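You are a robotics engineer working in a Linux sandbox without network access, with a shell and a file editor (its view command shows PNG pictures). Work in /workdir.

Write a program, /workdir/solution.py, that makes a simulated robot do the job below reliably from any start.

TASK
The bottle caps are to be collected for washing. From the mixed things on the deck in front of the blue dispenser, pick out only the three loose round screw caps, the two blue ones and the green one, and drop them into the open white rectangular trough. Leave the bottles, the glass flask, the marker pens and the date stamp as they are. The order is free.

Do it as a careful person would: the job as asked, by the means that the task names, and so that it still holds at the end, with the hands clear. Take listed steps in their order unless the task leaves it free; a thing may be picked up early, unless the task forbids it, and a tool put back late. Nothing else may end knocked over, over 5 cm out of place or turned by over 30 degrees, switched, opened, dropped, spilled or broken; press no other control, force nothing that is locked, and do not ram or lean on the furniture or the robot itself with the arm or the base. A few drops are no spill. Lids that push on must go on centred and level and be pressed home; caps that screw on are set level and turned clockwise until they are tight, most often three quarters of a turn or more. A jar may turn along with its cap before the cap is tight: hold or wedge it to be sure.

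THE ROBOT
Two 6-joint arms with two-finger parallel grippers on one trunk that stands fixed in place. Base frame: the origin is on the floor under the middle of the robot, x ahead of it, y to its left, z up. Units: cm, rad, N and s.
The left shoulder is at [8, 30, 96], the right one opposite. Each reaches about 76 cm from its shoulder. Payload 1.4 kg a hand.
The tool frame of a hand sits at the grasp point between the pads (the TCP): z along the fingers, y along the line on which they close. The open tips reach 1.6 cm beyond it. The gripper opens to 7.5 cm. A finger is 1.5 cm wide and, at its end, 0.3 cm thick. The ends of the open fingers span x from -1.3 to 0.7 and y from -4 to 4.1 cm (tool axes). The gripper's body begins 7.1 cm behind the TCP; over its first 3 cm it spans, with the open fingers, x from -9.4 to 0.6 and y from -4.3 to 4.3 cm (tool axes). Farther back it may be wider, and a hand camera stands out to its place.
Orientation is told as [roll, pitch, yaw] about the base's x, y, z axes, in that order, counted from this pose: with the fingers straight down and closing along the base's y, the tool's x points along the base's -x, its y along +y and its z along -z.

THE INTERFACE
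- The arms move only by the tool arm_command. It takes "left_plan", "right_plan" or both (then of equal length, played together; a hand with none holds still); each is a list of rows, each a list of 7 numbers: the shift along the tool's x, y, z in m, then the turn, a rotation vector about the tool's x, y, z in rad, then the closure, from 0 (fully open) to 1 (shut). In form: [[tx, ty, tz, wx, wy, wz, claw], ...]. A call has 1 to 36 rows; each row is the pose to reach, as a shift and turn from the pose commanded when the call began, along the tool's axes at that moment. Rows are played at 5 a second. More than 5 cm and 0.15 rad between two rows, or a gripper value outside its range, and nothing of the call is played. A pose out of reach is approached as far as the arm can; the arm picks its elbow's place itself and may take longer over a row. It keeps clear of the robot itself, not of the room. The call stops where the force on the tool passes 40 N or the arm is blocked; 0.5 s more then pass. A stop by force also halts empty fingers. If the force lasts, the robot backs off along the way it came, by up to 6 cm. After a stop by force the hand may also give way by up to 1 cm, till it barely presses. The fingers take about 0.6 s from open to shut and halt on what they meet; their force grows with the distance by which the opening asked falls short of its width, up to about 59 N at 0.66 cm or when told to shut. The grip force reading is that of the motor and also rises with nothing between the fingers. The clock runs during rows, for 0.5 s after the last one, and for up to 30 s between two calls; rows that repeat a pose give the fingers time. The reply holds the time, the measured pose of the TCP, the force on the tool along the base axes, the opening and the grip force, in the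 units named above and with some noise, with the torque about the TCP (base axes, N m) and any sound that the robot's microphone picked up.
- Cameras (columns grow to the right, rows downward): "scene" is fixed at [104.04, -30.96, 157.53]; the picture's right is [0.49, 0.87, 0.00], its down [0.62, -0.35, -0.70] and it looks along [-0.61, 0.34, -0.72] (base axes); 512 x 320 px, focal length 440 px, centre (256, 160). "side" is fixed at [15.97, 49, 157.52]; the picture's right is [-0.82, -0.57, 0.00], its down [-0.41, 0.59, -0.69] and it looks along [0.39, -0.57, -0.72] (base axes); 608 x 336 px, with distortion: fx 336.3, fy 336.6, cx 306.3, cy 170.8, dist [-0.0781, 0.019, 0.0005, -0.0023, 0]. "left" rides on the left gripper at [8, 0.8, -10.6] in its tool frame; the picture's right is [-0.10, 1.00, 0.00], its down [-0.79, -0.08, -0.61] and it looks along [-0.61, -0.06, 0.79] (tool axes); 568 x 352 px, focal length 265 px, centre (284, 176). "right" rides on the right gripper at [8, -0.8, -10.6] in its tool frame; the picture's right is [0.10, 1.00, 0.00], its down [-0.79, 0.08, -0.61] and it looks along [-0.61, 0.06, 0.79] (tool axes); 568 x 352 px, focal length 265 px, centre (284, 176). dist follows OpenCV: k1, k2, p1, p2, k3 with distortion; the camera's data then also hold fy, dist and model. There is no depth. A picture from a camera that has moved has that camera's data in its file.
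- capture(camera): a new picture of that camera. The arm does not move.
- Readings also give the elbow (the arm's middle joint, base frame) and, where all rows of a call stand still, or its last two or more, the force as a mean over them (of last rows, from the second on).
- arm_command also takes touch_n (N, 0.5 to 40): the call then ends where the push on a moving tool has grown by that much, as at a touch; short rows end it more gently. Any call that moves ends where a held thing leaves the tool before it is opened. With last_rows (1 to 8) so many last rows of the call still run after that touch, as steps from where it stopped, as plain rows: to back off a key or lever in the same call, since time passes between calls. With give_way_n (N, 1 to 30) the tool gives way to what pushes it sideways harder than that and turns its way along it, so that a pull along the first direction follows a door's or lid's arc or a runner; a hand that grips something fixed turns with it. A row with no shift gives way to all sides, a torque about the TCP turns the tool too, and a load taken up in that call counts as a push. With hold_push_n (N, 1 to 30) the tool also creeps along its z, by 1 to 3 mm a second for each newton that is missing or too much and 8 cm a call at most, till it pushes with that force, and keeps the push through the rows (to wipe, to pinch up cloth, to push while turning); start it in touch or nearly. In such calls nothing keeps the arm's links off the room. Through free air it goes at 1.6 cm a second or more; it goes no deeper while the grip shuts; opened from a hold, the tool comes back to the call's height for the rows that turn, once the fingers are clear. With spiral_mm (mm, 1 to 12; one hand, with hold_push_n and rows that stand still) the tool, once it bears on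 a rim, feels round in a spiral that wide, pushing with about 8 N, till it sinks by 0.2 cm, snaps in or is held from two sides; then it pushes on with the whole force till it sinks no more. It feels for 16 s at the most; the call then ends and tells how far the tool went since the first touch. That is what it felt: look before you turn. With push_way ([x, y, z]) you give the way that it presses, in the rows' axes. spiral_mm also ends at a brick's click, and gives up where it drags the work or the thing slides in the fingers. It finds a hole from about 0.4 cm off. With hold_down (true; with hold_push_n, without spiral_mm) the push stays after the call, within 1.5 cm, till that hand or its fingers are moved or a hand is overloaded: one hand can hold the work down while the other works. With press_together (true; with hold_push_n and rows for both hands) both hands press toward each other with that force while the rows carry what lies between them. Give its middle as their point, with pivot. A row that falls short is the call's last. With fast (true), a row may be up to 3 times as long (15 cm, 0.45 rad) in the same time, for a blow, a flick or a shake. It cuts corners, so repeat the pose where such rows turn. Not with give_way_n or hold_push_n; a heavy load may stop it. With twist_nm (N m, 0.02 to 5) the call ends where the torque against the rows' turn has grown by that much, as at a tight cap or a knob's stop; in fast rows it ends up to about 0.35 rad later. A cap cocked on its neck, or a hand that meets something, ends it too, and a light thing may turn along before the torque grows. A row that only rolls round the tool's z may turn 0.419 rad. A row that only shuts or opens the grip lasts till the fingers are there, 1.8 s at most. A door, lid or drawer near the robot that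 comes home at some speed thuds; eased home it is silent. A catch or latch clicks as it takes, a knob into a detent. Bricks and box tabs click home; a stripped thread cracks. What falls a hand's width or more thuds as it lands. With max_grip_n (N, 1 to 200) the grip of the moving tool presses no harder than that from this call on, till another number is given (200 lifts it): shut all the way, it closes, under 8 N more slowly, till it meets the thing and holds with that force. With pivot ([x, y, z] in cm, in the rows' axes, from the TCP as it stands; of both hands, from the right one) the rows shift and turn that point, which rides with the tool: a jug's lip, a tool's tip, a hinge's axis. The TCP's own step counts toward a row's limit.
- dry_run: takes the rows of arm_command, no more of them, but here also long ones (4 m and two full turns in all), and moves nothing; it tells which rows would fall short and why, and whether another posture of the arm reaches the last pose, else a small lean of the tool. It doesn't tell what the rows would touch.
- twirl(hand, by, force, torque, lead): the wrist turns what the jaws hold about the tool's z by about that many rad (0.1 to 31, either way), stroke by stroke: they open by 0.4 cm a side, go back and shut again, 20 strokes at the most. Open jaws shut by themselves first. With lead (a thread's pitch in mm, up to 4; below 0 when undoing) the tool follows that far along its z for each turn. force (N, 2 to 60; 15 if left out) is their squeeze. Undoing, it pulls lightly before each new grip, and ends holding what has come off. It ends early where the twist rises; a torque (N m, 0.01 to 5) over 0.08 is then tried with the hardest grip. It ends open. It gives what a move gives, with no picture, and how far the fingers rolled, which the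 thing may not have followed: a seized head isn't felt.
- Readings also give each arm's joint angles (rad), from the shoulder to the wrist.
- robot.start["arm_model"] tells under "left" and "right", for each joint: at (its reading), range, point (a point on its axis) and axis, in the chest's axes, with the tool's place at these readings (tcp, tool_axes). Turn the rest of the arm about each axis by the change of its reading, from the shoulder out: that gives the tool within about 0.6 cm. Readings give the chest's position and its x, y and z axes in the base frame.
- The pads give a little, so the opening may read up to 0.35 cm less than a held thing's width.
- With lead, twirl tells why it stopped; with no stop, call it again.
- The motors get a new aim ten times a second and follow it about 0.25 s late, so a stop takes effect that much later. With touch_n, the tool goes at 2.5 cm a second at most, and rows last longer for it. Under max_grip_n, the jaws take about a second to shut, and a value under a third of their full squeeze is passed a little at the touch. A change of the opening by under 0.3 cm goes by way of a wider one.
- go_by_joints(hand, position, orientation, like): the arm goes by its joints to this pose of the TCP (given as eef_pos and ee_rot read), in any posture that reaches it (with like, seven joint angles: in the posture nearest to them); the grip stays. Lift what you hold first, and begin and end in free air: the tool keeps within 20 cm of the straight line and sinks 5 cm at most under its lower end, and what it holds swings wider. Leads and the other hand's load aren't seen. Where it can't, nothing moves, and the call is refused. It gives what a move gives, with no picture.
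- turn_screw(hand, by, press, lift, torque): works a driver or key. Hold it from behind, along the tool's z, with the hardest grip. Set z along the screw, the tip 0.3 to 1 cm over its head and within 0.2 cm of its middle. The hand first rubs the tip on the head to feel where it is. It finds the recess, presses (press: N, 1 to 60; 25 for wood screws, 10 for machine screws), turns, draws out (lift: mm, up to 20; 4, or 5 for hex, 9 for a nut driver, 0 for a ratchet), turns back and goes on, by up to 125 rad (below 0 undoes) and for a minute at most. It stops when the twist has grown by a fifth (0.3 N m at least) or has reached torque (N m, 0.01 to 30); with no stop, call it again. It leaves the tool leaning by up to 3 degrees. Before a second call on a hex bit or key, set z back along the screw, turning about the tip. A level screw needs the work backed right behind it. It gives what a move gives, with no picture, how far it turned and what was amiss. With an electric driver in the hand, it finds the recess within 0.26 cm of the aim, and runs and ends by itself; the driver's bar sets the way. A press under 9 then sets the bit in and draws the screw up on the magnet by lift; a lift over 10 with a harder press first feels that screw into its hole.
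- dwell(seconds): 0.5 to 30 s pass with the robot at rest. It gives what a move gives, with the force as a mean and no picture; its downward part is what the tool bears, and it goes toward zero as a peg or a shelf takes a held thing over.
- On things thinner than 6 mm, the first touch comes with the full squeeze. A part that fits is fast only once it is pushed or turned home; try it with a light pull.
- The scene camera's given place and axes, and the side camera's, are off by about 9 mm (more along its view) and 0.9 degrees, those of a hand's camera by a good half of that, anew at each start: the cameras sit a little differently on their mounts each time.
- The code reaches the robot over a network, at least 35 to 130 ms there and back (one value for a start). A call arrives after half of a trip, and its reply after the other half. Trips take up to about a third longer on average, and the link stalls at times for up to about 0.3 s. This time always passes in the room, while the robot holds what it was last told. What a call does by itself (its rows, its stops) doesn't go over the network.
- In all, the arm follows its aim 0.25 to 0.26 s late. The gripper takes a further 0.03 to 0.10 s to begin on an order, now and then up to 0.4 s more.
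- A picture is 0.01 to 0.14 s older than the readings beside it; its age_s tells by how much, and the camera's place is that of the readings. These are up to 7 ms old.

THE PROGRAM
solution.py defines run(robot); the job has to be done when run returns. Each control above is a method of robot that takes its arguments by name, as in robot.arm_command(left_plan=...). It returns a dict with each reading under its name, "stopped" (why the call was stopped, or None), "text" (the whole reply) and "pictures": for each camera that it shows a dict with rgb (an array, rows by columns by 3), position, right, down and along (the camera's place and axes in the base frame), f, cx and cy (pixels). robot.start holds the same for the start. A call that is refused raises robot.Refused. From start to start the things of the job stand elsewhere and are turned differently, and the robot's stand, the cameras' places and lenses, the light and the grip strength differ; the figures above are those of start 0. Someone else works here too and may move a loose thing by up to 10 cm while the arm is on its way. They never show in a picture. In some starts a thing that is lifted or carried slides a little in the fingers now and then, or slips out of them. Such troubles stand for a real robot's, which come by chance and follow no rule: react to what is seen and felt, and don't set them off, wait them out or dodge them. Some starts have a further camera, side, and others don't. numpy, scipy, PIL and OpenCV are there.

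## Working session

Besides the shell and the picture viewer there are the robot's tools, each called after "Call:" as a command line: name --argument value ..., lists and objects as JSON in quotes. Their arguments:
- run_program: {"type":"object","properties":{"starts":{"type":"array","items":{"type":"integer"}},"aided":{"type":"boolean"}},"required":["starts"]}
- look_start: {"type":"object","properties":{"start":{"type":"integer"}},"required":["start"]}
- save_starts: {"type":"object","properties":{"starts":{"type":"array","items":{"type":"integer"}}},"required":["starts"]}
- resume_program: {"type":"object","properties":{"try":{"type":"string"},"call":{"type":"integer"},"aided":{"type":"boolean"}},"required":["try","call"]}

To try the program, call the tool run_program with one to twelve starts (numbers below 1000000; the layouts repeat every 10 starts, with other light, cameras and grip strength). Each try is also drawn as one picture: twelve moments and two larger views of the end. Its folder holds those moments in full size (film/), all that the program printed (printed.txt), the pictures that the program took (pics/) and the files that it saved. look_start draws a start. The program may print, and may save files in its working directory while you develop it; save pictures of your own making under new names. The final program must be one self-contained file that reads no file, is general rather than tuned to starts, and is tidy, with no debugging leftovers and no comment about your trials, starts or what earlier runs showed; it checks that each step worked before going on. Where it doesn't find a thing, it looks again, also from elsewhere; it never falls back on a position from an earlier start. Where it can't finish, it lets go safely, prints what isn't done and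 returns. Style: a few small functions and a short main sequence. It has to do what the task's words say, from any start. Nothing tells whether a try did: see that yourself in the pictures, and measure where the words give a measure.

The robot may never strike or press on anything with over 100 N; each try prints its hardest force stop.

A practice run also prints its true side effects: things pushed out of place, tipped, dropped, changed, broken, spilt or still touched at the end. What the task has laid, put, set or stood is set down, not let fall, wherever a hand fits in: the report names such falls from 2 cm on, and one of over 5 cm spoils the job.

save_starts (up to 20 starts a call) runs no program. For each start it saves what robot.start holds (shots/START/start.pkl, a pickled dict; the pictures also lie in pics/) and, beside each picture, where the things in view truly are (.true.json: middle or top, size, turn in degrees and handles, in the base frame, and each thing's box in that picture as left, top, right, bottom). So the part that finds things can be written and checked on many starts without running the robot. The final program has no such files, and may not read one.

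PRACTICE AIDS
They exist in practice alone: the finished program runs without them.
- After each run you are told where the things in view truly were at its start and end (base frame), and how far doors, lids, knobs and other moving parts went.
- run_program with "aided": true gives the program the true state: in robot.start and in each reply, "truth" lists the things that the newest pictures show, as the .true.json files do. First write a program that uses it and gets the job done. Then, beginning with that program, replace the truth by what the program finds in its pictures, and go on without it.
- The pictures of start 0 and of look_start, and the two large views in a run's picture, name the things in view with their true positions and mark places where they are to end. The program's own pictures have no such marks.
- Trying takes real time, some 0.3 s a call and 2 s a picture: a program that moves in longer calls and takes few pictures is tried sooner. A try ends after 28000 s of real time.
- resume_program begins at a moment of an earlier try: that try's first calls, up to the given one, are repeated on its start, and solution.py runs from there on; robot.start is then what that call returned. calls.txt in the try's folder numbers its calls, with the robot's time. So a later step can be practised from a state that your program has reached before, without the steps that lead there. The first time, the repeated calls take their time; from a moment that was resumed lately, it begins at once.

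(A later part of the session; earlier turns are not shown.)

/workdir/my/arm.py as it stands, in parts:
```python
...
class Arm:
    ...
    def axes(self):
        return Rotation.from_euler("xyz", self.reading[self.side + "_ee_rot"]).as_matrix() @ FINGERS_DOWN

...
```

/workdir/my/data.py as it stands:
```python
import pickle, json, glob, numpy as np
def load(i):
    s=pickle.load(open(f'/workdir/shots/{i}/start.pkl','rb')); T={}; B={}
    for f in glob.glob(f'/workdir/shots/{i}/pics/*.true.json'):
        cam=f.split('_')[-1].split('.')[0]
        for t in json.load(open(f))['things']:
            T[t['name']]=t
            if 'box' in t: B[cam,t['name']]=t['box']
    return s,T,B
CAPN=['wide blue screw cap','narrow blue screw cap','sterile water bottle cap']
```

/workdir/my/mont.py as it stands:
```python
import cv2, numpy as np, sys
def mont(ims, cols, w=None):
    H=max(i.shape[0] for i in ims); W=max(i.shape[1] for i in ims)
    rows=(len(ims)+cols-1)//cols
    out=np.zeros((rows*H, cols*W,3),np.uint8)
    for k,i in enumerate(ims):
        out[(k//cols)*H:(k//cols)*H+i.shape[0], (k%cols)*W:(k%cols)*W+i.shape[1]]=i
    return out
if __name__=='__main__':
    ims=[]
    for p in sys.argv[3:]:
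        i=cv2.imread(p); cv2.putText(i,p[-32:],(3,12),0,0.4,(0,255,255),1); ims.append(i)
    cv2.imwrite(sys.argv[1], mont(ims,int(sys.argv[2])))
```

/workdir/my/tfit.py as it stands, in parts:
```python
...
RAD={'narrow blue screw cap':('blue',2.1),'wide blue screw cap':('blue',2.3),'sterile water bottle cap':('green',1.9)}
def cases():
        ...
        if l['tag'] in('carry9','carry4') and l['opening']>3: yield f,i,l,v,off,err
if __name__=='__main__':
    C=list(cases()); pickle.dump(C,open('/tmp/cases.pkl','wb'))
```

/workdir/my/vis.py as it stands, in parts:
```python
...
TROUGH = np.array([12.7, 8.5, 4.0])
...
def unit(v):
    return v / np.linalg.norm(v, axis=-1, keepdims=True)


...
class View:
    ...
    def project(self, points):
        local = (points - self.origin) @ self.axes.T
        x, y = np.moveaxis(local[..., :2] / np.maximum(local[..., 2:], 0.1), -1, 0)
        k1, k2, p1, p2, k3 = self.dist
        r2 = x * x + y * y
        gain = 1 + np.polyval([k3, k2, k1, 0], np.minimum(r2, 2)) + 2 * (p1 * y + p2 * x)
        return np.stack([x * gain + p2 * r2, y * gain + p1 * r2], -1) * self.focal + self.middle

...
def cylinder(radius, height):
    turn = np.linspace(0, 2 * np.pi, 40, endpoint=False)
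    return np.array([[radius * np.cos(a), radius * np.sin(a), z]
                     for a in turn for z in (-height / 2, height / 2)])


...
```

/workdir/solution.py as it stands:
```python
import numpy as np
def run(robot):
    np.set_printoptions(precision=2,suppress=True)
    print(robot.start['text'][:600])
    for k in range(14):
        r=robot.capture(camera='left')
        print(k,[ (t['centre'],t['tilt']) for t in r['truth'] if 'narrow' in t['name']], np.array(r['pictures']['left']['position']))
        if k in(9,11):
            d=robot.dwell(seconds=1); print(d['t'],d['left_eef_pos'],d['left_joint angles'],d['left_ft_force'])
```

Call:
resume_program --try "010_start5" --call 21 --aided true

```text
start 5: the program ran to its end; ended at 25 s after 16 calls; force stops 0; side effects: small blue bottle/cap is still touched; picture: runs/011_start5/film.png
truly, at the start (base frame, cm): wide blue screw cap middle [63.0, 16.0, 87.0], turned 0.0 degrees; white reagent trough middle [68.4, 3.2, 88.0], turned 0.0 degrees; narrow blue screw cap middle [57.0, 6.0, 87.0], turned 0.0 degrees; sterile water bottle cap middle [68.0, -13.0, 86.8], turned 0.0 degrees; blue marker pen middle [57.0, -29.8, 86.9], turned 10.0 degrees; blue marker cap middle [57.9, -34.9, 86.9], turned 10.0 degrees; blue bottle middle [70.0, 25.1, 94.6], turned 36.0 degrees; small blue-capped bottle middle [72.8, 46.2, 90.6], turned -12.0 degrees; black marker pen middle [77.0, -16.5, 86.9], turned 20.0 degrees; black marker cap middle [75.2, -11.6, 86.9], turned 20.0 degrees; tall glass flask middle [82.8, 32.7, 98.5], turned 0.0 degrees
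truly, at the end (base frame, cm): wide blue screw cap middle [63.0, 16.0, 87.0], turned 0.0 degrees; white reagent trough middle [68.4, 3.2, 88.0], turned 0.0 degrees; narrow blue screw cap middle [67.6, 3.5, 92.3], turned 4.0 degrees; sterile water bottle cap middle [68.0, -13.0, 86.8], turned 0.0 degrees; date stamp middle [81.0, -4.0, 90.2], turned 0.0 degrees; sterile water bottle middle [83.5, 7.2, 92.6], turned -79.0 degrees; black marker cap middle [75.2, -11.6, 86.9], turned 20.0 degrees; blue bottle middle [70.0, 25.1, 94.6], turned 36.0 degrees; black marker pen middle [77.0, -16.5, 86.9], turned 20.0 degrees; blue marker pen middle [57.0, -29.8, 86.9], turned 10.0 degrees; blue marker cap middle [57.9, -34.9, 86.9], turned 10.0 degrees; white feed hose middle [88.1, 22.5, 107.7]; tall glass flask middle [82.8, 32.7, 98.5], turned 0.0 degrees; dispenser plate carrier middle [103.1, -5.9, 97.0], slid to 0.0 (shut 0.0, open 14.8); blue pump cover middle [103.5, 0.7, 111.8], turned to -0.0 degrees (shut 0.0, open 95.0); small blue-capped bottle middle [72.8, 46.2, 90.6], turned -12.0 degrees
truly, parts that move: dispenser plate carrier slides from 0 (shut) to 148 (open) mm: 0 at the start, 0 to 0 on the way, 0 at the end; blue pump cover turns from 0 (shut) to 95 (open) degrees: -0 at the start, -0 to -0 on the way, -0 at the end
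t: 21.0
left_eef_pos: [68.3, 3.06, 96.78]
left_ee_rot: [-0.002, -0.993, -0.405]
left_ft_force: [-13.7, 5.4, -2.7]
left_wrist_torque: [-0.06, -0.14, 0.01]
left_grip_width: 4.06
left_finger_force: 24.1
left_joint angles: [0.408, 1.101, 0.0, 0.483, 0.564, 1.571, 0.002]
left_elbow: [29.73, 19.87, 107.86]
right_eef_pos: [33.12, -29.98, 93.96]
right_ee_rot: [-0.002, -0.145, 0.002]
right_ft_force: [3.7, 0.5, 0.4]
right_wrist_torque: [0.02, -0.04, 0.01]
right_grip_width: 7.52
right_finger_force: 0.0
right_joint angles: [0.002, 0.042, 0.0, 1.929, 1.026, 1.573, 0.0]
right_elbow: [9.26, -30.28, 122.29]
l
0 [([67.3, 3.6, 91.6], 18)] [56.41  9.08 95.8 ]
1 [([67.4, 3.6, 91.9], 19)] [56.37  9.09 95.76]
2 [([67.4, 3.6, 92.0], 19)] [56.3   9.14 95.57]
3 [([67.4, 3.6, 92.0], 19)] [56.15  9.22 95.1 ]
4 [([67.5, 3.5, 92.1], 19)] [56.04  9.26 94.54]
5 [([67.5, 3.5, 92.1], 19)] [56.02  9.26 94.48]
6 [([67.6, 3.5, 92.1], 19)] [56.03  9.26 94.49]
7 [([67.6, 3.5, 92.2], 19)] [56.04  9.27 94.53]
8 [([67.6, 3.5, 92.2], 20)] [56.05  9.27 94.55]
9 [([67.6, 3.5, 92.2], 20)] [56.05  9.27 94.55]
23.4 [67.93, 3.25, 94.87] [0.408, 1.115, 0.0, 0.504, 0.572, 1.571, 0.0] [-5.8, 1.8, -2.0]
10 [([67.6, 3.5, 92.2], 20)] [56.07  9.28 94.57]
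11 [([67.6, 3.5, 92.2], 20)] [56.07  9.28 94.57]
25.2 [67.95, 3.26, 94.9] [0.407, 1.115, 0.0, 0.503, 0.572, 1.571, 0.0] [-6.0, 2.9, -2.8]
12 [([67.6, 3.5, 92.3], 20)] [56.09  9.27 94.57]
13 [([67.6, 3.5, 92.3], 20)] [56.09  9.27 94.57]
```

```bash
cd /workdir && cat > my/z.py <<'EOF'
from tfit import *
C=pickle.load(open('/tmp/cases.pkl','rb')); ims=[]
for k,(x0,y0) in ((28,(190,0)),(18,(200,30)),(40,(150,0)),(48,(160,0))):
    f,i,l,v,off,err=C[k]
    im=l['pic']['rgb'][y0:y0+140,x0:x0+230,::-1].astype(float); im=np.clip((im-im.min())/(np.percentile(im,99.5)-im.min())*255,0,255).astype(np.uint8)
    ims.append(cv2.resize(im,None,fx=4,fy=4,interpolation=cv2.INTER_CUBIC))
cv2.imwrite('/workdir/my/a.png',mont(ims,2))
EOF
python3 my/z.py
```

```text
(no output)
```

View /workdir/my/a.png

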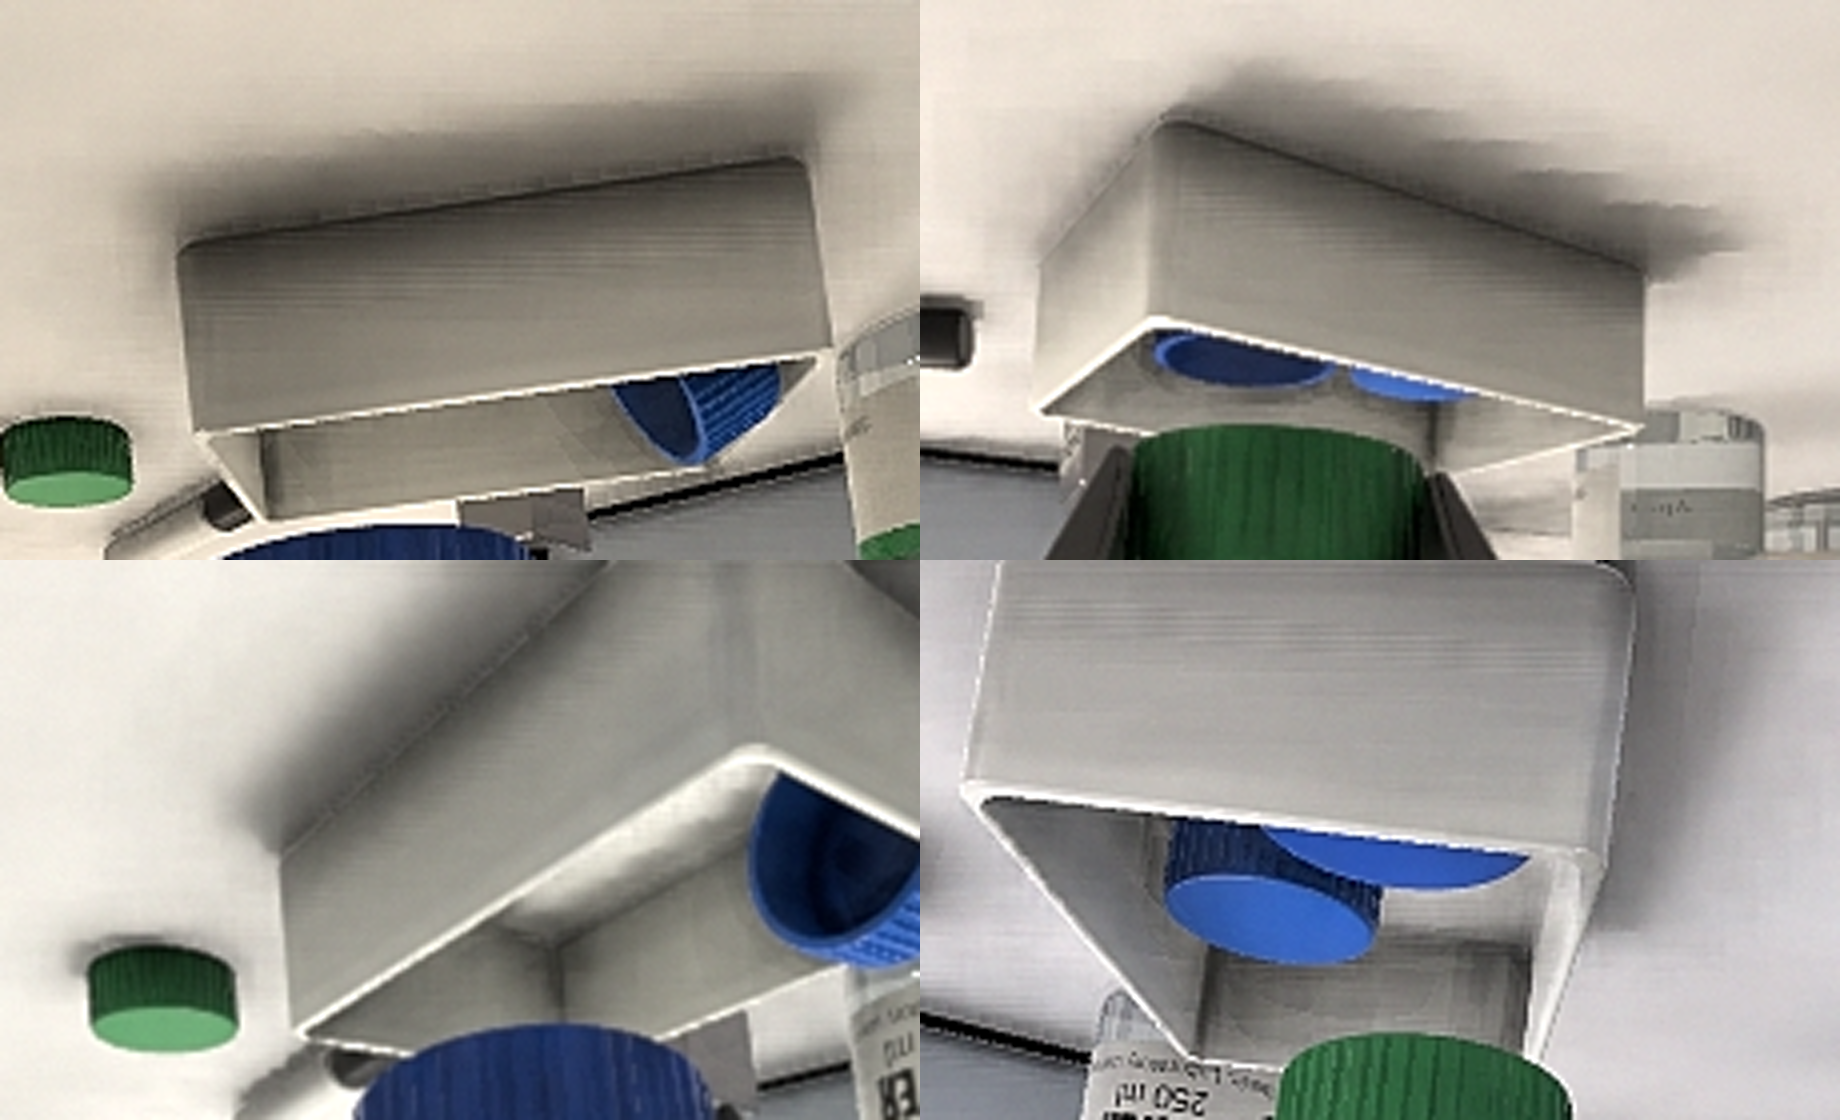

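```bash
cd /workdir && cat > my/tfit2.py <<'EOF'
from tfit import *
cv2.setNumThreads(1)
def lines_of(eye,P):
    signs = np.array([[1, 1], [-1, 1], [-1, -1], [1, -1]])
    lines=[]; facing=[]
    for a, b in zip(signs, np.roll(signs, -1, 0)):
        n=P['n'][0] if a[1]==b[1] else P['n'][1]
        share = np.linspace(0.04, 0.96, n)[:, None]
        side = a + share * (b - a)
        lines.append((np.c_[side * (TROUGH[:2] / 2 - P['inset']), np.zeros(n)], "rim"))
        out = (a + b) / 2
        facing.append((eye[:2] - out * TROUGH[:2] / 2) @ out > 0)
        if facing[-1] and P['foot']:
            lines.append((np.c_[side * (TROUGH[:2] / 2), np.full(n, -TROUGH[2])][::2], "corner"))
    if P['corner']:
      for k in range(4):
        if facing[k] != facing[k-1]:
            sh=np.linspace(0.1,0.9,P['corner'])[:,None]
            lines.append((np.c_[signs[k] * (TROUGH[:2] / 2 - 0.12+0*sh), -TROUGH[2] * sh], "corner"))
    return lines
def resp(light, line, kind,P):
    along = unit(line[-1] - line[0]); normal = along[::-1] * [1, -1]
    def shifted(image, by):
        return cv2.warpAffine(image, np.c_[np.eye(2), -by], image.shape[::-1], borderMode=cv2.BORDER_REPLICATE)
    smooth = sum(shifted(light, k * along) for k in range(-4, 5, 2)) / 5
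    if kind == "rim":
        rises = [np.tanh((smooth - shifted(smooth, s*P['gap'] * normal)) / P['soft']) for s in (1, -1)]
        return ((rises[0] + rises[1] + P['min']*np.minimum(*rises)) / (2+P['min'])).clip(0)
    step = shifted(smooth, 1.5 * normal) - shifted(smooth, -1.5 * normal)
    return np.tanh(np.abs(step) / P['soft2'])
def fit2(view, rim, yaw, hide, rng,P):
    frame = Rotation.from_euler("z", yaw)
    lines = lines_of(frame.inv().apply(view.origin - rim),P)
    light = np.log(cv2.GaussianBlur(view.grey, (0, 0), 0.7) + 0.03)
    maps = [resp(light, view.project(rim + frame.apply(p)), kind,P) for p, kind in lines]
    maps = [np.where(hide, P['hid'], m).astype(np.float32) for m in maps]
    points = np.vstack([p for p, _ in lines])
    which = np.concatenate([[k] * len(p) for k, (p, _) in enumerate(lines)])
    prior = np.array([P['s']]*3+[0.06, 0.06, 0.06])
    poses = rng.normal(size=(6000, 6))
    for blur in P['blurs']:
        k=2*int(blur*0.7)+1
        fields = np.array([cv2.GaussianBlur(cv2.dilate(m,np.ones((k,k))), (0, 0), blur*0.7) for m in maps])
        turns = (Rotation.from_rotvec(poses[:, 3:] * prior[3:]) * frame).as_matrix()
        uv = view.project(rim + (poses[:, :3] * prior[:3])[:, None] + points @ turns.transpose(0, 2, 1))
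        ij = np.clip(np.rint(uv), 0, np.array(light.shape[::-1]) - 1).astype(int)
        inside = (ij == np.rint(uv)).all(-1)
        fit = np.where(inside, fields[which, ij[..., 1], ij[..., 0]], P['hid']).mean(1)
        score = fit - P['pw'] * (poses ** 2).sum(1)
        best = np.argsort(-score)[:150]
        top, topfit = poses[best[:5]].mean(0), fit[best[0]]
        pick = poses[best][rng.integers(150, size=(3, 1500))]
        poses = np.vstack([poses[best], pick[0] + 0.5 * (pick[1] - pick[2]) + 0.012*blur * rng.normal(size=(1500, 6))])
    return topfit, rim + top[:3] * prior[:3], Rotation.from_rotvec(top[3:] * prior[3:]) * frame, lines
BASE=dict(n=(24,16),inset=0.15,foot=0,corner=0,gap=3.5,soft=0.08,soft2=0.12,min=2,hid=0.3,s=1.0,pw=0.004,blurs=(6, 5, 4, 3, 3, 2, 2, 1.5, 1, 1, 0.7, 0.7))
C=pickle.load(open('/tmp/cases.pkl','rb'))
def trial(ch,show=False,seed=0,noise=[0.5,0.5,0.3]):
  P={**BASE,**ch}; rng=np.random.default_rng(seed); E=[]; ims=[]; S=[];T=[]
  for f,i,l,v,off,err in C:
    if 'start7' in f and i>49: continue
    t=l['truth']['white reagent trough']; true=np.array(t['centre'])+[0,0,2]; yaw=np.radians(t['yaw'])
    rim=true+err+rng.normal(size=3)*noise
    col,r=RAD[l['name']]; cap=l['place']+l['axes']@off
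    hide=np.zeros(v.grey.shape,np.uint8)
    Q=v.project(np.vstack([cap+cylinder(r+0.2,2.4),l['place']+np.array([[0.65,5,-4.3],[0.65,-5,-4.3]])@l['axes'].T]))
    cv2.fillConvexPoly(hide,cv2.convexHull(Q.astype(np.int32)),1)
    sc,p,R,lines=fit2(v,rim,yaw+rng.normal()*0.03,hide>0,rng,P)
    rel=R.inv().apply(cap-p); rel0=Rotation.from_euler('z',-yaw).apply(np.array(l['truth'][l['name']]['centre'])-true)
    E.append(Rotation.from_euler('z',yaw).apply(rel-rel0)); S.append(sc); T.append(l['tag']=='carry9')
    if show:
        im=l['pic']['rgb'][...,::-1].copy()
        for pts,k in lines:
            for u in v.project(p+R.apply(pts)): cv2.circle(im,tuple(np.rint(u).astype(int).tolist()),1,(0,0,255),-1)
        im=im[:200,60:510].copy(); cv2.putText(im,f'{len(ims)} {E[-1]} {sc:.2f}',(3,194),0,0.5,(0,255,255),1); ims.append(im)
  E=np.array(E); n=np.linalg.norm(E,axis=1); T=np.array(T)
  print(ch,'bias',np.median(E,0),'9:',np.percentile(n[T],[50,80,100]),'4:',np.percentile(n[~T],[50,80,100]),'score',np.percentile(S,[0,50]),flush=True)
  if show: cv2.imwrite('/workdir/my/a.png',mont([ims[k] for k in np.argsort(-n)[:12]],4))
if __name__=='__main__':
    from multiprocessing import Pool
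    Pool(2).map(trial,[{},dict(corner=6),dict(corner=6,foot=1),dict(inset=0.1),dict(gap=2.5),dict(soft=0.15),dict(min=0),dict(min=8),dict(corner=10,soft2=0.06),dict(hid=0.5)],1)
EOF
OMP_NUM_THREADS=1 OPENBLAS_NUM_THREADS=1 python3 my/tfit2.py
```

```text
{} bias [0.06 0.08 0.05] 9: [0.36 0.53 0.72] 4: [0.31 0.62 2.85] score [0.51 0.7 ]
{'corner': 6} bias [-0.04  0.07  0.11] 9: [0.32 0.46 0.79] 4: [0.31 0.49 0.84] score [0.49 0.69]
{'inset': 0.1} bias [-0.11  0.08  0.11] 9: [0.32 0.48 0.84] 4: [0.28 0.61 0.96] score [0.5 0.7]
{'corner': 6, 'foot': 1} bias [-0.02  0.08  0.12] 9: [0.33 0.41 0.71] 4: [0.31 0.49 1.16] score [0.48 0.68]
{'gap': 2.5} bias [0.04 0.09 0.05] 9: [0.32 0.51 0.72] 4: [0.31 0.59 0.77] score [0.49 0.65]
{'soft': 0.15} bias [0.01 0.08 0.05] 9: [0.35 0.46 0.73] 4: [0.32 0.59 0.79] score [0.45 0.6 ]
{'min': 0} bias [0.05 0.07 0.05] 9: [0.37 0.53 0.73] 4: [0.36 0.62 3.07] score [0.52 0.74]
{'min': 8} bias [0.03 0.1  0.05] 9: [0.36 0.5  0.73] 4: [0.32 0.6  0.77] score [0.5  0.68]
{'hid': 0.5} bias [0.07 0.1  0.04] 9: [0.35 0.55 0.72] 4: [0.32 0.59 0.78] score [0.6  0.72]
{'corner': 10, 'soft2': 0.06} bias [-0.07  0.06  0.13] 9: [0.31 0.49 1.02] 4: [0.31 0.49 0.9 ] score [0.48 0.71]
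```

```bash
cd /workdir && cat > my/z.py <<'EOF'
from tfit2 import *
from multiprocessing import Pool
B=dict(inset=0.13,gap=3,soft=0.1,min=1000)
def go(a): trial({**B,**a[0]},noise=a[1],seed=a[2])
Pool(2).map(go,[({},[0.5,0.5,0.4],1),({},[1,1,0.7],1),({},[1,1,0.7],2),(dict(s=1.3),[1,1,0.7],1),(dict(s=1.3,blurs=(6,4,3,2,2,1,1,0.7)),[1,1,0.7],1),(dict(s=1.3,corner=6),[1,1,0.7],1),(dict(s=1.3),[5,5,0.5],1),(dict(s=1.3,hid=0.15),[1,1,0.7],1)],1)
EOF
OMP_NUM_THREADS=1 OPENBLAS_NUM_THREADS=1 python3 my/z.py
```

```text
{'inset': 0.13, 'gap': 3, 'soft': 0.1, 'min': 1000} bias [-0.02  0.07  0.09] 9: [0.31 0.51 3.08] 4: [0.34 0.75 5.51] score [0.26 0.6 ]
{'inset': 0.13, 'gap': 3, 'soft': 0.1, 'min': 1000} bias [-0.04  0.07  0.09] 9: [0.28 0.53 2.92] 4: [0.28 0.63 1.02] score [0.45 0.61]
{'inset': 0.13, 'gap': 3, 'soft': 0.1, 'min': 1000} bias [-0.03  0.08  0.09] 9: [0.32 0.48 0.7 ] 4: [0.27 0.61 2.12] score [0.44 0.61]
{'inset': 0.13, 'gap': 3, 'soft': 0.1, 'min': 1000, 's': 1.3} bias [-0.03  0.08  0.09] 9: [0.29 0.54 3.15] 4: [0.31 0.67 3.35] score [0.45 0.6 ]
{'inset': 0.13, 'gap': 3, 'soft': 0.1, 'min': 1000, 's': 1.3, 'blurs': (6, 4, 3, 2, 2, 1, 1, 0.7)} bias [-0.07  0.08  0.09] 9: [0.34 1.05 3.43] 4: [0.3  0.69 3.15] score [0.43 0.59]
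{'inset': 0.13, 'gap': 3, 'soft': 0.1, 'min': 1000, 's': 1.3, 'corner': 6} bias [-0.1   0.06  0.11] 9: [0.29 0.46 0.72] 4: [0.31 0.52 5.31] score [0.43 0.61]
{'inset': 0.13, 'gap': 3, 'soft': 0.1, 'min': 1000, 's': 1.3} bias [-0.15  0.09  0.02] 9: [ 5.88 10.07 19.35] 4: [ 6.79 10.01 18.51] score [0.26 0.48]
{'inset': 0.13, 'gap': 3, 'soft': 0.1, 'min': 1000, 's': 1.3, 'hid': 0.15} bias [-0.04  0.05  0.08] 9: [0.31 0.51 3.14] 4: [0.31 0.63 3.01] score [0.4 0.6]
```

```bash
cd /workdir && mkdir -p my/src && cat > my/src/a_see.py <<'EOF'
"""Collects the three loose screw caps in the white trough. Lengths are in cm, angles in rad."""
from collections import namedtuple
from itertools import product

import cv2
import numpy as np
from scipy import ndimage
from scipy.optimize import least_squares
from scipy.spatial.transform import Rotation

Kind = namedtuple("Kind", "name colour radius height")
Cap = namedtuple("Cap", "kind centre shape")

KINDS = [Kind("wide blue cap", "blue", 2.3, 2.0), Kind("narrow blue cap", "blue", 2.1, 2.0),
         Kind("green cap", "green", 1.9, 1.7)]
DECK = 86.0
AREA = np.array([[46.0, -42.0], [92.0, 36.0]])
TROUGH = np.array([12.7, 8.5, 4.0])
INNER = TROUGH[:2] / 2 - 0.25
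CORNERS = np.array([[1, 1], [-1, 1], [-1, -1], [1, -1]]) * (TROUGH[:2] / 2 - 0.13)
BOTTLE_RADIUS, BOTTLE_HEIGHT = 4.0, 17.3
UP = np.array([0.0, 0.0, 1.0])


class Setback(Exception):
    """A step did not work out; the job is looked at afresh."""


# ---------------------------------------------------------------- seeing

def unit(v):
    return v / np.linalg.norm(v, axis=-1, keepdims=True)


def spin(yaw):
    return np.array([[np.cos(yaw), -np.sin(yaw)], [np.sin(yaw), np.cos(yaw)]])


def at_level(xy, z):
    return np.concatenate([xy, np.full_like(xy[..., :1], z)], -1)


def sample(image, uv):
    """Bilinear values of an image at pixel places; NaN outside of it."""
    return ndimage.map_coordinates(image, [uv[..., 1], uv[..., 0]], order=1, cval=np.nan)


class View:
    """A picture, white-balanced, together with its camera."""

    def __init__(self, picture):
        self.origin = np.array(picture["position"], float)
        self.axes = np.array([picture[k] for k in ("right", "down", "along")], float)
        self.focal = np.array([picture["f"], picture.get("fy", picture["f"])])
        self.middle = np.array([picture["cx"], picture["cy"]]) - 0.5
        self.dist = np.array(picture.get("dist", np.zeros(5)), float)
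        rgb = np.asarray(picture["rgb"], np.float32)
        light = rgb.sum(2)
        self.rgb = rgb / np.median(rgb[light >= np.percentile(light, 70)], axis=0)
        self.grey = self.rgb.mean(2)
        self.light = np.log(cv2.GaussianBlur(self.grey, (0, 0), 0.7) + 0.04)

    def project(self, points):
        local = (points - self.origin) @ self.axes.T
        x, y = np.moveaxis(local[..., :2] / np.maximum(local[..., 2:], 0.1), -1, 0)
        k1, k2, p1, p2, k3 = self.dist
        r2 = x * x + y * y
        gain = 1 + np.polyval([k3, k2, k1, 0], np.minimum(r2, 2)) + 2 * (p1 * y + p2 * x)
        return np.stack([x * gain + p2 * r2, y * gain + p1 * r2], -1) * self.focal + self.middle

    def ray(self, uv):
        flat = ((np.array(uv) - self.middle) / self.focal).reshape(1, 1, 2)
        return unit(np.append(cv2.undistortPoints(flat, np.eye(3), self.dist), 1) @ self.axes)

    def stretch(self, point, z):
        """The factor by which the line of sight to a point has to grow to end at height z."""
        return (z - self.origin[2]) / min(point[2] - self.origin[2], -1e-3)

    def colour(self, name):
        """How much of this colour each pixel holds, and where it clearly rules."""
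        main = {"green": 1, "blue": 2}[name]
        rgb = cv2.GaussianBlur(self.rgb, (0, 0), 0.6)
        own, rest = rgb[..., main], np.delete(rgb, main, 2)
        tint = (own - rest.max(2)) / (own + rest.max(2) + 0.12)
        return own - rest.mean(2), (tint > 0.085).astype(np.float32)


def rings(*profile):
    """Points of an upright round body, from its (radius, height) pairs."""
    turn = np.linspace(0, 2 * np.pi, 40, endpoint=False)
    return np.array([[r * np.cos(a), r * np.sin(a), z] for a in turn for r, z in profile])


def cap_shape(kind):
    return rings((kind.radius, -kind.height / 2), (kind.radius, kind.height / 2))


def outline(pixels, count=48):
    """Evenly spread points and outward normals round the hull of the pixels."""
    hull = cv2.convexHull(pixels.astype(np.float32))[:, 0].astype(float)
    hull = np.vstack([hull, hull[:1]])
    run = np.append(0, np.cumsum(np.linalg.norm(np.diff(hull, axis=0), axis=1)))
    at = np.linspace(0, run[-1], count, endpoint=False)
    points = np.stack([np.interp(at, run, hull[:, k]) for k in (0, 1)], 1)
    tangent = unit(np.roll(points, -1, 0) - np.roll(points, 1, 0))
    return points, tangent[:, ::-1] * [1, -1]


def colour_edges(view, amount, mask, points, normals, reach):
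    """Where the colour ends along each normal, and which of these edges are clean."""
    steps = np.arange(-reach, reach + 0.1, 0.5)
    inside = sample(mask, points[:, None] + steps[:, None] * normals[:, None])
    ends = (inside[:, :-1] >= 0.5) & (inside[:, 1:] < 0.5)
    nearest = np.argmin(np.where(ends, np.abs(steps[:-1]), np.inf), axis=1)
    rough = points + steps[nearest, None] * normals
    across = rough[:, None] + np.arange(-2, 3, 0.5)[:, None] * normals[:, None]
    profile = sample(amount, across)
    share = np.clip(profile / np.maximum(profile[:, :2].mean(1, keepdims=True), 0.02), 0, 1)
    edges = rough + (share.sum(1) * 0.5 - 2.25)[:, None] * normals
    beyond = np.nan_to_num(sample(view.grey, rough + 3 * normals))
    return edges, ends.any(1) & np.isfinite(edges[:, 0]) & (beyond > 0.42 * np.percentile(beyond, 80))


def fit_shape(view, amount, mask, shape, centre):
    """Moves a convex shape till it fits a patch of colour. Gives a quality, 0 to 1, and its centre."""
    for reach in (0.5, 0.3, 0.15, 0.15):
        points, normals = outline(view.project(centre + shape))
        size = np.ptp(points, axis=0).mean() / 2
        if not 4 < size < 200:
            return 0.0, centre
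        edges, clean = colour_edges(view, amount, mask, points, normals, 2 + reach * size)
        if clean.sum() < 16:
            return 0.0, centre

        def misfit(c):
            support = (view.project(c + shape) @ normals[clean].T).max(0)
            return (edges[clean] * normals[clean]).sum(1) - support

        slack = 0.6 + 0.025 * size
        fit = least_squares(misfit, centre, loss="cauchy", f_scale=slack * (1 + 4 * reach) / 2, max_nfev=12)
        centre = fit.x
    middle = points.mean(0)
    filled = np.nan_to_num(sample(mask, middle + np.multiply.outer([0.25, 0.5, 0.75], points - middle)))
    return (np.abs(fit.fun) < slack).sum() / len(points) * filled.mean(), centre


def find_shapes(view, colour, shape, least):
    """Quality and centre of each thing of this colour and shape on the deck, ranged by its size."""
    amount, mask = view.colour(colour)
    depth = cv2.GaussianBlur(cv2.distanceTransform(mask.astype(np.uint8), cv2.DIST_L2, 5), (0, 0), 1.5)
    level, found = DECK + shape[:, 2].max(), []
    peaks = (depth == ndimage.maximum_filter(depth, 9)) & (depth > 2)
    for v, u in sorted(np.argwhere(peaks), key=lambda peak: -depth[tuple(peak)]):
        ray = view.ray((u, v))
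        width = np.ptp(view.project(view.origin + 50 * ray + shape), axis=0).min() / 2
        guess = view.origin + ray * 50 * width / depth[v, u]
        on_deck = view.origin + ray * view.stretch(view.origin + ray, level)
        if abs(guess[2] - level) > 3 + 1.2 * abs(view.origin[2] - level):
            continue
        for start in (guess, on_deck):
            if np.all((start[:2] > AREA[0] - 10) & (start[:2] < AREA[1] + 10)):
                quality, centre = fit_shape(view, amount, mask, shape, start)
                if quality > least and abs(centre[2] - level) < 3 + 0.2 * abs(view.origin[2] - level):
                    found.append((quality, centre))
    best = []
    for quality, centre in sorted(found, key=lambda f: -f[0]):
        if all(np.linalg.norm(unit(centre - view.origin) * np.linalg.norm(other - view.origin) + view.origin - other) > shape[:, 0].max() for _, other in best):
            best.append((quality, centre))
    return best


def rim_scores(view, middle, yaw, span, step):
    """How well the trough's bright rim fits at each place of a square grid turned by yaw."""
    half = np.round((TROUGH[:2] - 0.4) / 2 / step).astype(int)
    axis = np.arange(-round(span / step) - half[0], round(span / step) + half[0] + 1) * step
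    grid = middle + np.stack(np.meshgrid(axis, axis, indexing="ij"), -1) @ spin(yaw).T
    uv = view.project(at_level(grid, DECK + TROUGH[2])).astype(np.float32)
    top = np.log(cv2.remap(view.grey, uv, None, cv2.INTER_CUBIC).clip(0.25))
    gap, sides = round(0.5 / step), []
    for k in (0, 1):
        rises = [np.tanh((top - np.roll(top, s, k)) / 0.07) for s in (gap, -gap)]
        ridge = (rises[0] + rises[1] + np.minimum(*rises)) / 3
        line = ndimage.uniform_filter1d(ridge, 2 * (half[1 - k] - gap) + 1, axis=1 - k)
        line = np.max([np.roll(line, s, k) - 1.2 * (s * step) ** 2 for s in range(-gap, gap + 1)], 0)
        sides += [np.roll(line, s, k) for s in (half[k], -half[k])]
    inner = (slice(half[0], -half[0]),) * 2
    return np.mean(np.maximum(sides, -0.1), 0)[inner], grid[inner]


def best_rim(view, middle, yaws, span, step):
    best = (-1.0, middle, 0.0)
    for yaw in yaws:
        scores, grid = rim_scores(view, middle, yaw, span, step)
        at = np.unravel_index(scores.argmax(), scores.shape)
        best = max(best, (scores[at], grid[at], yaw), key=lambda b: b[0])
    return best


def find_trough(view):
    """The best fit of the trough's rim in a picture: score, middle and yaw."""
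    _, middle, yaw = best_rim(view, AREA.mean(0), np.radians(np.arange(0, 180, 4)), 24, 0.25)
    return best_rim(view, middle, yaw + np.radians(np.arange(-4, 5)), 1, 0.125)
EOF
cat > my/z.py <<'EOF'
import sys,time; sys.path.insert(0,'/workdir/my/src')
from a_see import *
from data import *
np.set_printoptions(precision=2,suppress=True,linewidth=200)
cv2.setNumThreads(1)
h=BOTTLE_HEIGHT/2
BOT=rings((4,-h),(4,12-h),(2.1,h))
def one(i):
    s,T,B=load(i); out=[]
    for cam in('scene','side'):
        v=View(s['pictures'][cam]); t0=time.time()
        f=find_shapes(v,'blue',BOT,0.2); t1=time.time()
        c=find_shapes(v,'blue',cap_shape(Kind('','blue',2.2,2)),0.2); g=find_shapes(v,'green',cap_shape(KINDS[2]),0.2); t2=time.time()
        pl=lambda p,z:v.origin+(p-v.origin)*v.stretch(p,z)
        res=[]; fal=[0]; used=set()
        for n,L,z,r in zip(CAPN,(c,c,g),(87,87,86.85),(2.2,2.2,1.9)):
            d=[np.linalg.norm(pl(p,z)-T[n]['centre']) for q,p in L]; k=int(np.argmin(d)) if d else None
            if k is None or d[k]>4.5: res.append((0,0)); continue
            res.append((L[k][0],r*v.stretch(L[k][1],z))); used.add((id(L),k))
            if n==CAPN[0]: err=pl(L[k][1],z)-T[n]['centre']
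        fal+=[q for L in(c,g) for k,(q,p) in enumerate(L) if (id(L),k) not in used]
        b=[(q,pl(p,DECK+h)-T['blue bottle']['centre']-err,v.stretch(p,DECK+h)) for q,p in f]
        out.append((i,cam,np.array(res),max(fal),b,t1-t0,t2-t1))
    return out
from multiprocessing import Pool
R=sum(Pool(2).map(one,range(80)),[])
for cam in('scene','side'):
    X=[r for r in R if r[1]==cam]; A=np.array([r[2] for r in X])
    print(cam,'q min',np.sort(A[:,:,0].ravel())[:8],'radii',A[:,:,1].min(0),A[:,:,1].max(0),'diff',np.sort(A[:,0,1]-A[:,1,1])[[0,1,-1]],'false',np.sort([r[3] for r in X])[-6:],'time',np.mean([r[5:] for r in X],0))
    good=[[b for b in r[4] if np.linalg.norm(b[1])<4] for r in X]
    print(' bottle missing',[r[0] for r,g in zip(X,good) if not g]); G=[g[0] for g in good if g]
    print(' q',np.sort([g[0] for g in G])[[0,1,2,3,4,10,40]],'err',np.sort([np.linalg.norm(g[1]) for g in G])[[40,-5,-3,-2,-1]],'stretch',np.percentile([g[2] for g in G],[0,50,100]))
    print(' false',[(r[0],round(b[0],2),b[1].round()) for r in X for b in r[4] if np.linalg.norm(b[1])>=4][:12])
EOF
OMP_NUM_THREADS=1 OPENBLAS_NUM_THREADS=1 python3 my/z.py
```

```text
scene q min [0.69 0.73 0.77 0.83 0.83 0.85 0.87 0.87] radii [2.08 1.94 1.6 ] [2.32 2.15 1.87] diff [0.13 0.14 0.22] false [0.   0.2  0.23 0.31 0.48 0.5 ] time [0.08 0.19]
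 bottle missing [4, 16, 24, 27, 30, 50, 56, 76]
 q [0.22 0.27 0.33 0.35 0.37 0.49 0.85] err [0.28 0.65 0.72 0.72 0.8 ] stretch [0.94 0.97 1.02]
 false []
side q min [0.4  0.72 0.73 0.74 0.77 0.79 0.8  0.84] radii [2.19 2.01 1.65] [2.31 2.14 1.88] diff [0.15 0.15 0.23] false [0.   0.   0.26 0.26 0.29 0.33] time [0.09 0.21]
 bottle missing [6]
 q [0.33 0.43 0.44 0.47 0.48 0.57 0.83] err [0.18 0.62 0.77 0.83 1.35] stretch [0.94 0.98 1.02]
 false []
```

```bash
cd /workdir && python3 my/mont.py my/a.png 3 $(for i in 4 16 24 27 30 50 56 76; do echo shots/$i/pics/000_scene.png; done) shots/6/pics/000_side.png
```

```text
(no output)
```

View /workdir/my/a.png

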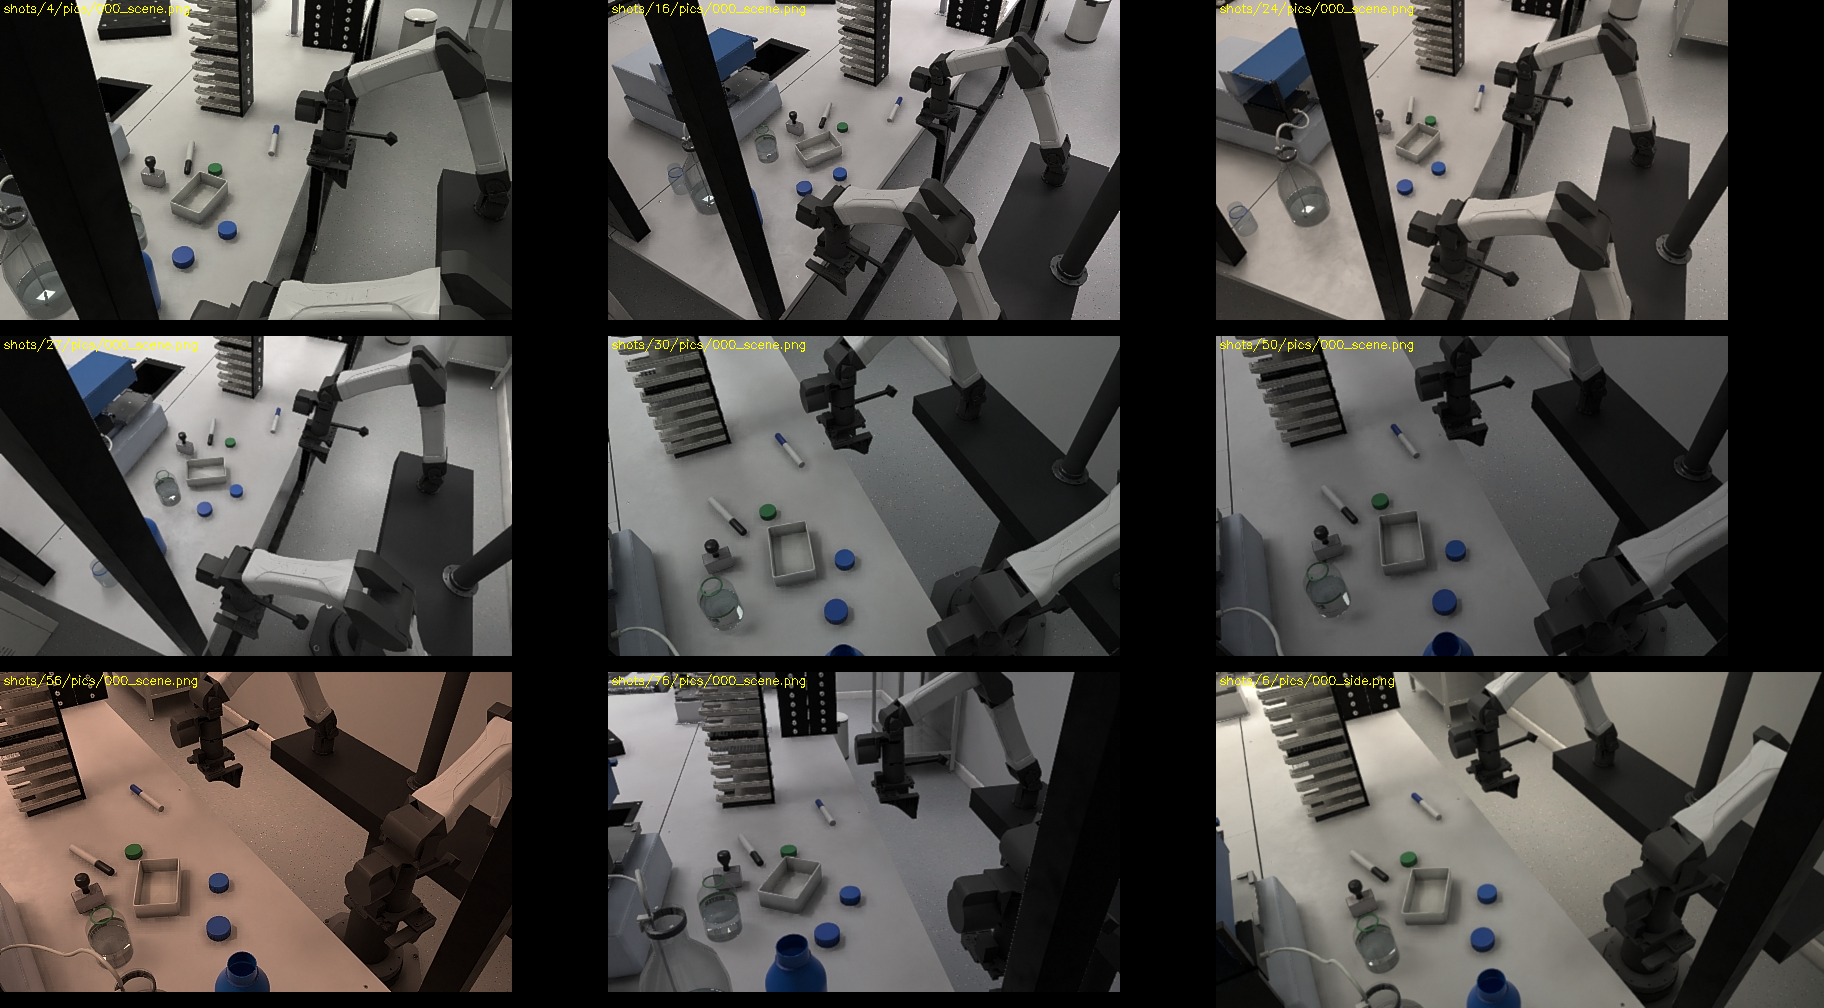

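```bash
cd /workdir && cat > my/src/c_arm.py <<'EOF'


# ---------------------------------------------------------------- moving

FINGERS_DOWN = np.diag([-1.0, 1.0, -1.0])
LEANS = np.radians(np.arange(0, 72, 0.5))
FULL_OPENING = 7.5
TCP, TIP = np.zeros(3), np.array([0.65, 0.0, 1.6])


def hand_axes(heading, lean):
    angles = np.stack(np.broadcast_arrays(heading, -lean), -1)
    return Rotation.from_euler("ZY", angles).as_matrix() @ FINGERS_DOWN


def find_tip(view, tip, root):
    """The line of sight to a dark fingertip near where it is expected, and its contrast."""
    uv, behind = view.project(np.array([tip, root]))
    along = unit(behind - uv)
    span = np.arange(-35, 35, 0.5)
    grid = uv + np.stack(np.meshgrid(span, span), -1)

    def probe(*offsets):
        return np.array([sample(view.light, grid + a * along + b * along[::-1] * [1, -1]) for a, b in offsets])

    inside = probe((2, 0), (5, 0), (10, 0), (16, 0), (24, 0))
    outside = probe((-2, 0), (-5, 0), (2, 6), (2, -6), (10, 11), (10, -11))
    contrast = np.nan_to_num(outside.min(0) - inside.max(0) + outside.mean(0) - inside.mean(0))
    at = np.unravel_index(contrast.argmax(), contrast.shape)
    return view.ray(grid[at]), contrast[at]


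class Arm:
    """One arm. Its hand leans outward from straight down, and swings aside from the line to the shoulder."""

    def __init__(self, robot, side):
        self.robot, self.side, self.reading = robot, side, robot.start
        model = robot.start["arm_model"][side]
        joints = np.array(model["point"]) + robot.start["chest position"]
        self.base, self.shoulder_z = joints[0, :2], joints[1, 2]
        self.shoulder_out = np.linalg.norm(joints[1, :2] - self.base)
        self.links = np.linalg.norm(joints[[3, 4]] - joints[[1, 3]], axis=1)
        self.wrist = np.array(model["tool_axes"]) @ (np.array(model["point"][4]) - model["tcp"])
        self.wrist_link = (joints[5] - joints[4]) @ model["tool_axes"][2]
        self.camera = self.axes.T @ (robot.start["pictures"][side]["position"] - self.place)
        self.aim, self.aim_axes, self.claw = self.place, self.axes, 0.0
        self.mount_errors = []

    @property
    def place(self):
        return np.array(self.reading[self.side + "_eef_pos"])

    @property
    def axes(self):
        return Rotation.from_euler("xyz", self.reading[self.side + "_ee_rot"]).as_matrix() @ FINGERS_DOWN

    @property
    def opening(self):
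        return self.reading[self.side + "_grip_width"]

    def where(self, point):
        """The measured place of a point that rides with the tool."""
        return self.place + self.axes @ point

    def polar(self, point):
        x, y = np.moveaxis(point[..., :2] - self.base, -1, 0)
        return np.hypot(x, y), np.arctan2(y, x)

    def from_polar(self, radius, bearing, z):
        return np.stack([self.base[0] + radius * np.cos(bearing), self.base[1] + radius * np.sin(bearing), z], -1)

    def before(self, point, back, up):
        """A point nearer to the shoulder and higher."""
        radius, bearing = self.polar(point)
        return self.from_polar(radius - back, bearing, point[..., 2] + up)

    def least_lean(self, place, swing):
        """The least lean with which the arm brings the TCP to each place; NaN if none does."""
        radius, z, swing = (np.asarray(a)[..., None] for a in (self.polar(place)[0], place[..., 2], swing))
        sin, cos = np.sin(LEANS), np.cos(LEANS)
        behind, aside = -self.wrist[2] - self.wrist_link, -self.wrist[0]
        back, rise = behind * sin - aside * cos, behind * cos + aside * sin
        ahead, across = radius - back * np.cos(swing), back * np.sin(swing)
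        pitch = np.arctan2(-cos, sin * np.cos(swing + np.arctan2(across, ahead)))
        out = np.hypot(ahead, across) - self.shoulder_out - self.wrist_link * np.cos(pitch)
        up = z + rise - self.shoulder_z - self.wrist_link * np.sin(pitch)
        span, (upper, fore) = np.hypot(out, up), self.links
        bend = np.arccos(np.clip((span**2 + fore**2 - upper**2) / (2 * span * fore), -1, 1))
        fits = (span < upper + fore - 0.3) & (np.arctan2(up, out) - bend - pitch < 1.72)
        return np.where(fits.any(-1), LEANS[fits.argmax(-1)], np.nan)

    def pose(self, goal, point, swing, lean):
        """TCP place, axes and lean that bring a tool point to each goal, and whether the arm reaches it."""
        heading, needed = self.polar(goal)[1] + swing, lean
        for _ in range(3):
            used = np.maximum(lean, np.nan_to_num(needed, nan=LEANS[-1]))
            axes = hand_axes(heading, used)
            place = goal - axes @ point
            needed = self.least_lean(place, swing)
        return place, axes, used, np.isfinite(needed)

    def play(self, places, axes, **options):
        rows = [[*(self.aim_axes.T @ (p - self.aim) / 100),
                 *Rotation.from_matrix(self.aim_axes.T @ a).as_rotvec(), self.claw] for p, a in zip(places, axes)]
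        self.reading = self.robot.arm_command(**{self.side + "_plan": rows + 3 * rows[-1:]}, **options)
        self.aim, self.aim_axes = places[-1], axes[-1]
        if self.reading["stopped"] or "out of reach" in self.reading["text"]:
            self.aim, self.aim_axes = self.place, self.axes
            raise Setback(self.reading["stopped"] or "a pose was out of reach")

    def move(self, goal, point=TCP, swing=0.0, lean=0.3, step=2.0):
        """Sweeps a tool point round the shoulder to the goal, easing in and out."""
        goal, _, lean, reached = self.pose(goal, point, swing, lean)
        if not reached:
            raise Setback("a pose was out of reach")
        radius, bearing = self.polar(np.array([self.aim, goal]))
        heading = np.arctan2(-self.aim_axes[0, 1], self.aim_axes[1, 1])
        ends = np.array([radius, bearing, [self.aim[2], goal[2]], [heading - bearing[0], swing],
                         [np.arccos(-self.aim_axes[2, 2]), lean]])
        radius, bearing, z, swings, leans = np.linspace(*ends.T, 300).T
        places = self.from_polar(radius, bearing, z)
        angles = np.stack([bearing + swings, np.fmax(leans, self.least_lean(places, swings))], 1)
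        travel, turn = (np.linalg.norm(np.diff(a, axis=0), axis=1) for a in (places, angles))
        effort = np.cumsum(np.maximum(travel / step, turn / 0.06) + 1e-6)
        time = np.linspace(0, 1, min(int(effort[-1]) + 3, 33))[1:]
        rows = 1 + np.searchsorted(effort, effort[-1] * time**2 * (3 - 2 * time))
        self.play(places[rows], hand_axes(*angles[rows].T))

    def settle(self, goal, point, swing, lean):
        """Moves slowly, and makes up for the soft joints' lag till the reading is at the goal."""
        for _ in range(3):
            lag = self.aim + self.aim_axes @ point - self.where(point)
            self.move(goal + np.clip(lag, -1, 1), point, swing, lean, step=0.8)
            if np.linalg.norm(goal - self.where(point)) < 0.35:
                return

    def grip(self, opening):
        self.claw = float(np.clip(1 - opening / FULL_OPENING, 0, 1))
        self.play([self.aim], [self.aim_axes], max_grip_n=25)

    def withdraw(self):
        """Rises clear of the low things, draws in and rests beside the deck."""
        self.reading = self.robot.dwell(seconds=0.5)
        radius, bearing = self.polar(self.aim)
        swing = np.arctan2(-self.aim_axes[0, 1], self.aim_axes[1, 1]) - bearing
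        height = max(self.aim[2], DECK + 9)
        if height - self.aim[2] > 1:
            self.move(self.from_polar(radius - 1, bearing, height), swing=swing, lean=np.arccos(-self.aim_axes[2, 2]))
        if radius > 45:
            self.move(self.from_polar(radius - 12, bearing, height), swing=swing, lean=0.7)
        self.move(self.from_polar(30, bearing, DECK + 9), lean=0.2)
        self.aim, self.aim_axes = self.from_polar(27, 0.0, DECK + 8), hand_axes(0.0, 0.15)
        self.reading = self.robot.go_by_joints(hand=self.side, position=list(self.aim), orientation=[0, -0.15, 0])

    def look(self):
        """A picture from the hand, its camera's place corrected by where the fingertips show."""
        view = View(self.robot.capture(camera=self.side)["pictures"][self.side])
        if self.claw < 0.9:
            sides = np.array([[0, 1, 0], [0, -1, 0]])
            tips = [self.where(TIP + side * (self.opening / 2 + 0.07)) for side in sides]
            roots = [self.where([0.3, 0, 0] + side * (self.opening / 2 + 0.35)) for side in sides]
            rays, contrasts = zip(*[find_tip(view, tip, root) for tip, root in zip(tips, roots)])
            across = [np.eye(3) - np.outer(ray, ray) for ray in rays]
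            misses = [a @ (tip - view.origin) for a, tip in zip(across, tips)]
            error, rest = np.linalg.lstsq(np.vstack(across), np.hstack(misses), rcond=None)[:2]
            if min(contrasts) > 0.7 and rest.sum() < 0.06 and np.linalg.norm(error) < 2.4:
                self.mount_errors.append(self.axes.T @ error)
        if self.mount_errors:
            view.origin += self.axes @ np.median(self.mount_errors, 0)
        return view
EOF
cat > my/probe3.py <<'EOF'


import pickle
def run(robot):
    np.set_printoptions(precision=2,suppress=True)
    arms=[Arm(robot,s) for s in ('left','right')]
    T={t['name']:t for t in robot.start['truth']}; LOG=[]
    for a in arms: a.withdraw()
    for a in arms:
        b=a.polar(np.array([66.,0,0]))[1]
        for r,z,lean in ((46,106,0.6),(52,111,0.5),(54,105,0.4)):
            a.move(a.from_polar(r,b,z),lean=lean)
            pic=robot.capture(camera=a.side)['pictures'][a.side]; v=a.look()
            LOG.append(dict(tag=f'look{r}',side=a.side,cam=a.side,pic=pic,truth=T,origin=v.origin,place=a.place,axes=a.axes,opening=a.opening))
            print(a.side,r,'lean',np.arccos(-a.axes[2,2]).round(2),a.place-a.aim,a.mount_errors[-1:],len(a.mount_errors),a.reading['t'])
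        a.withdraw()
    pickle.dump(LOG,open('log.pkl','wb'))
EOF
cat my/src/a_see.py my/src/c_arm.py my/probe3.py > solution.py
```

```text
(no output)
```

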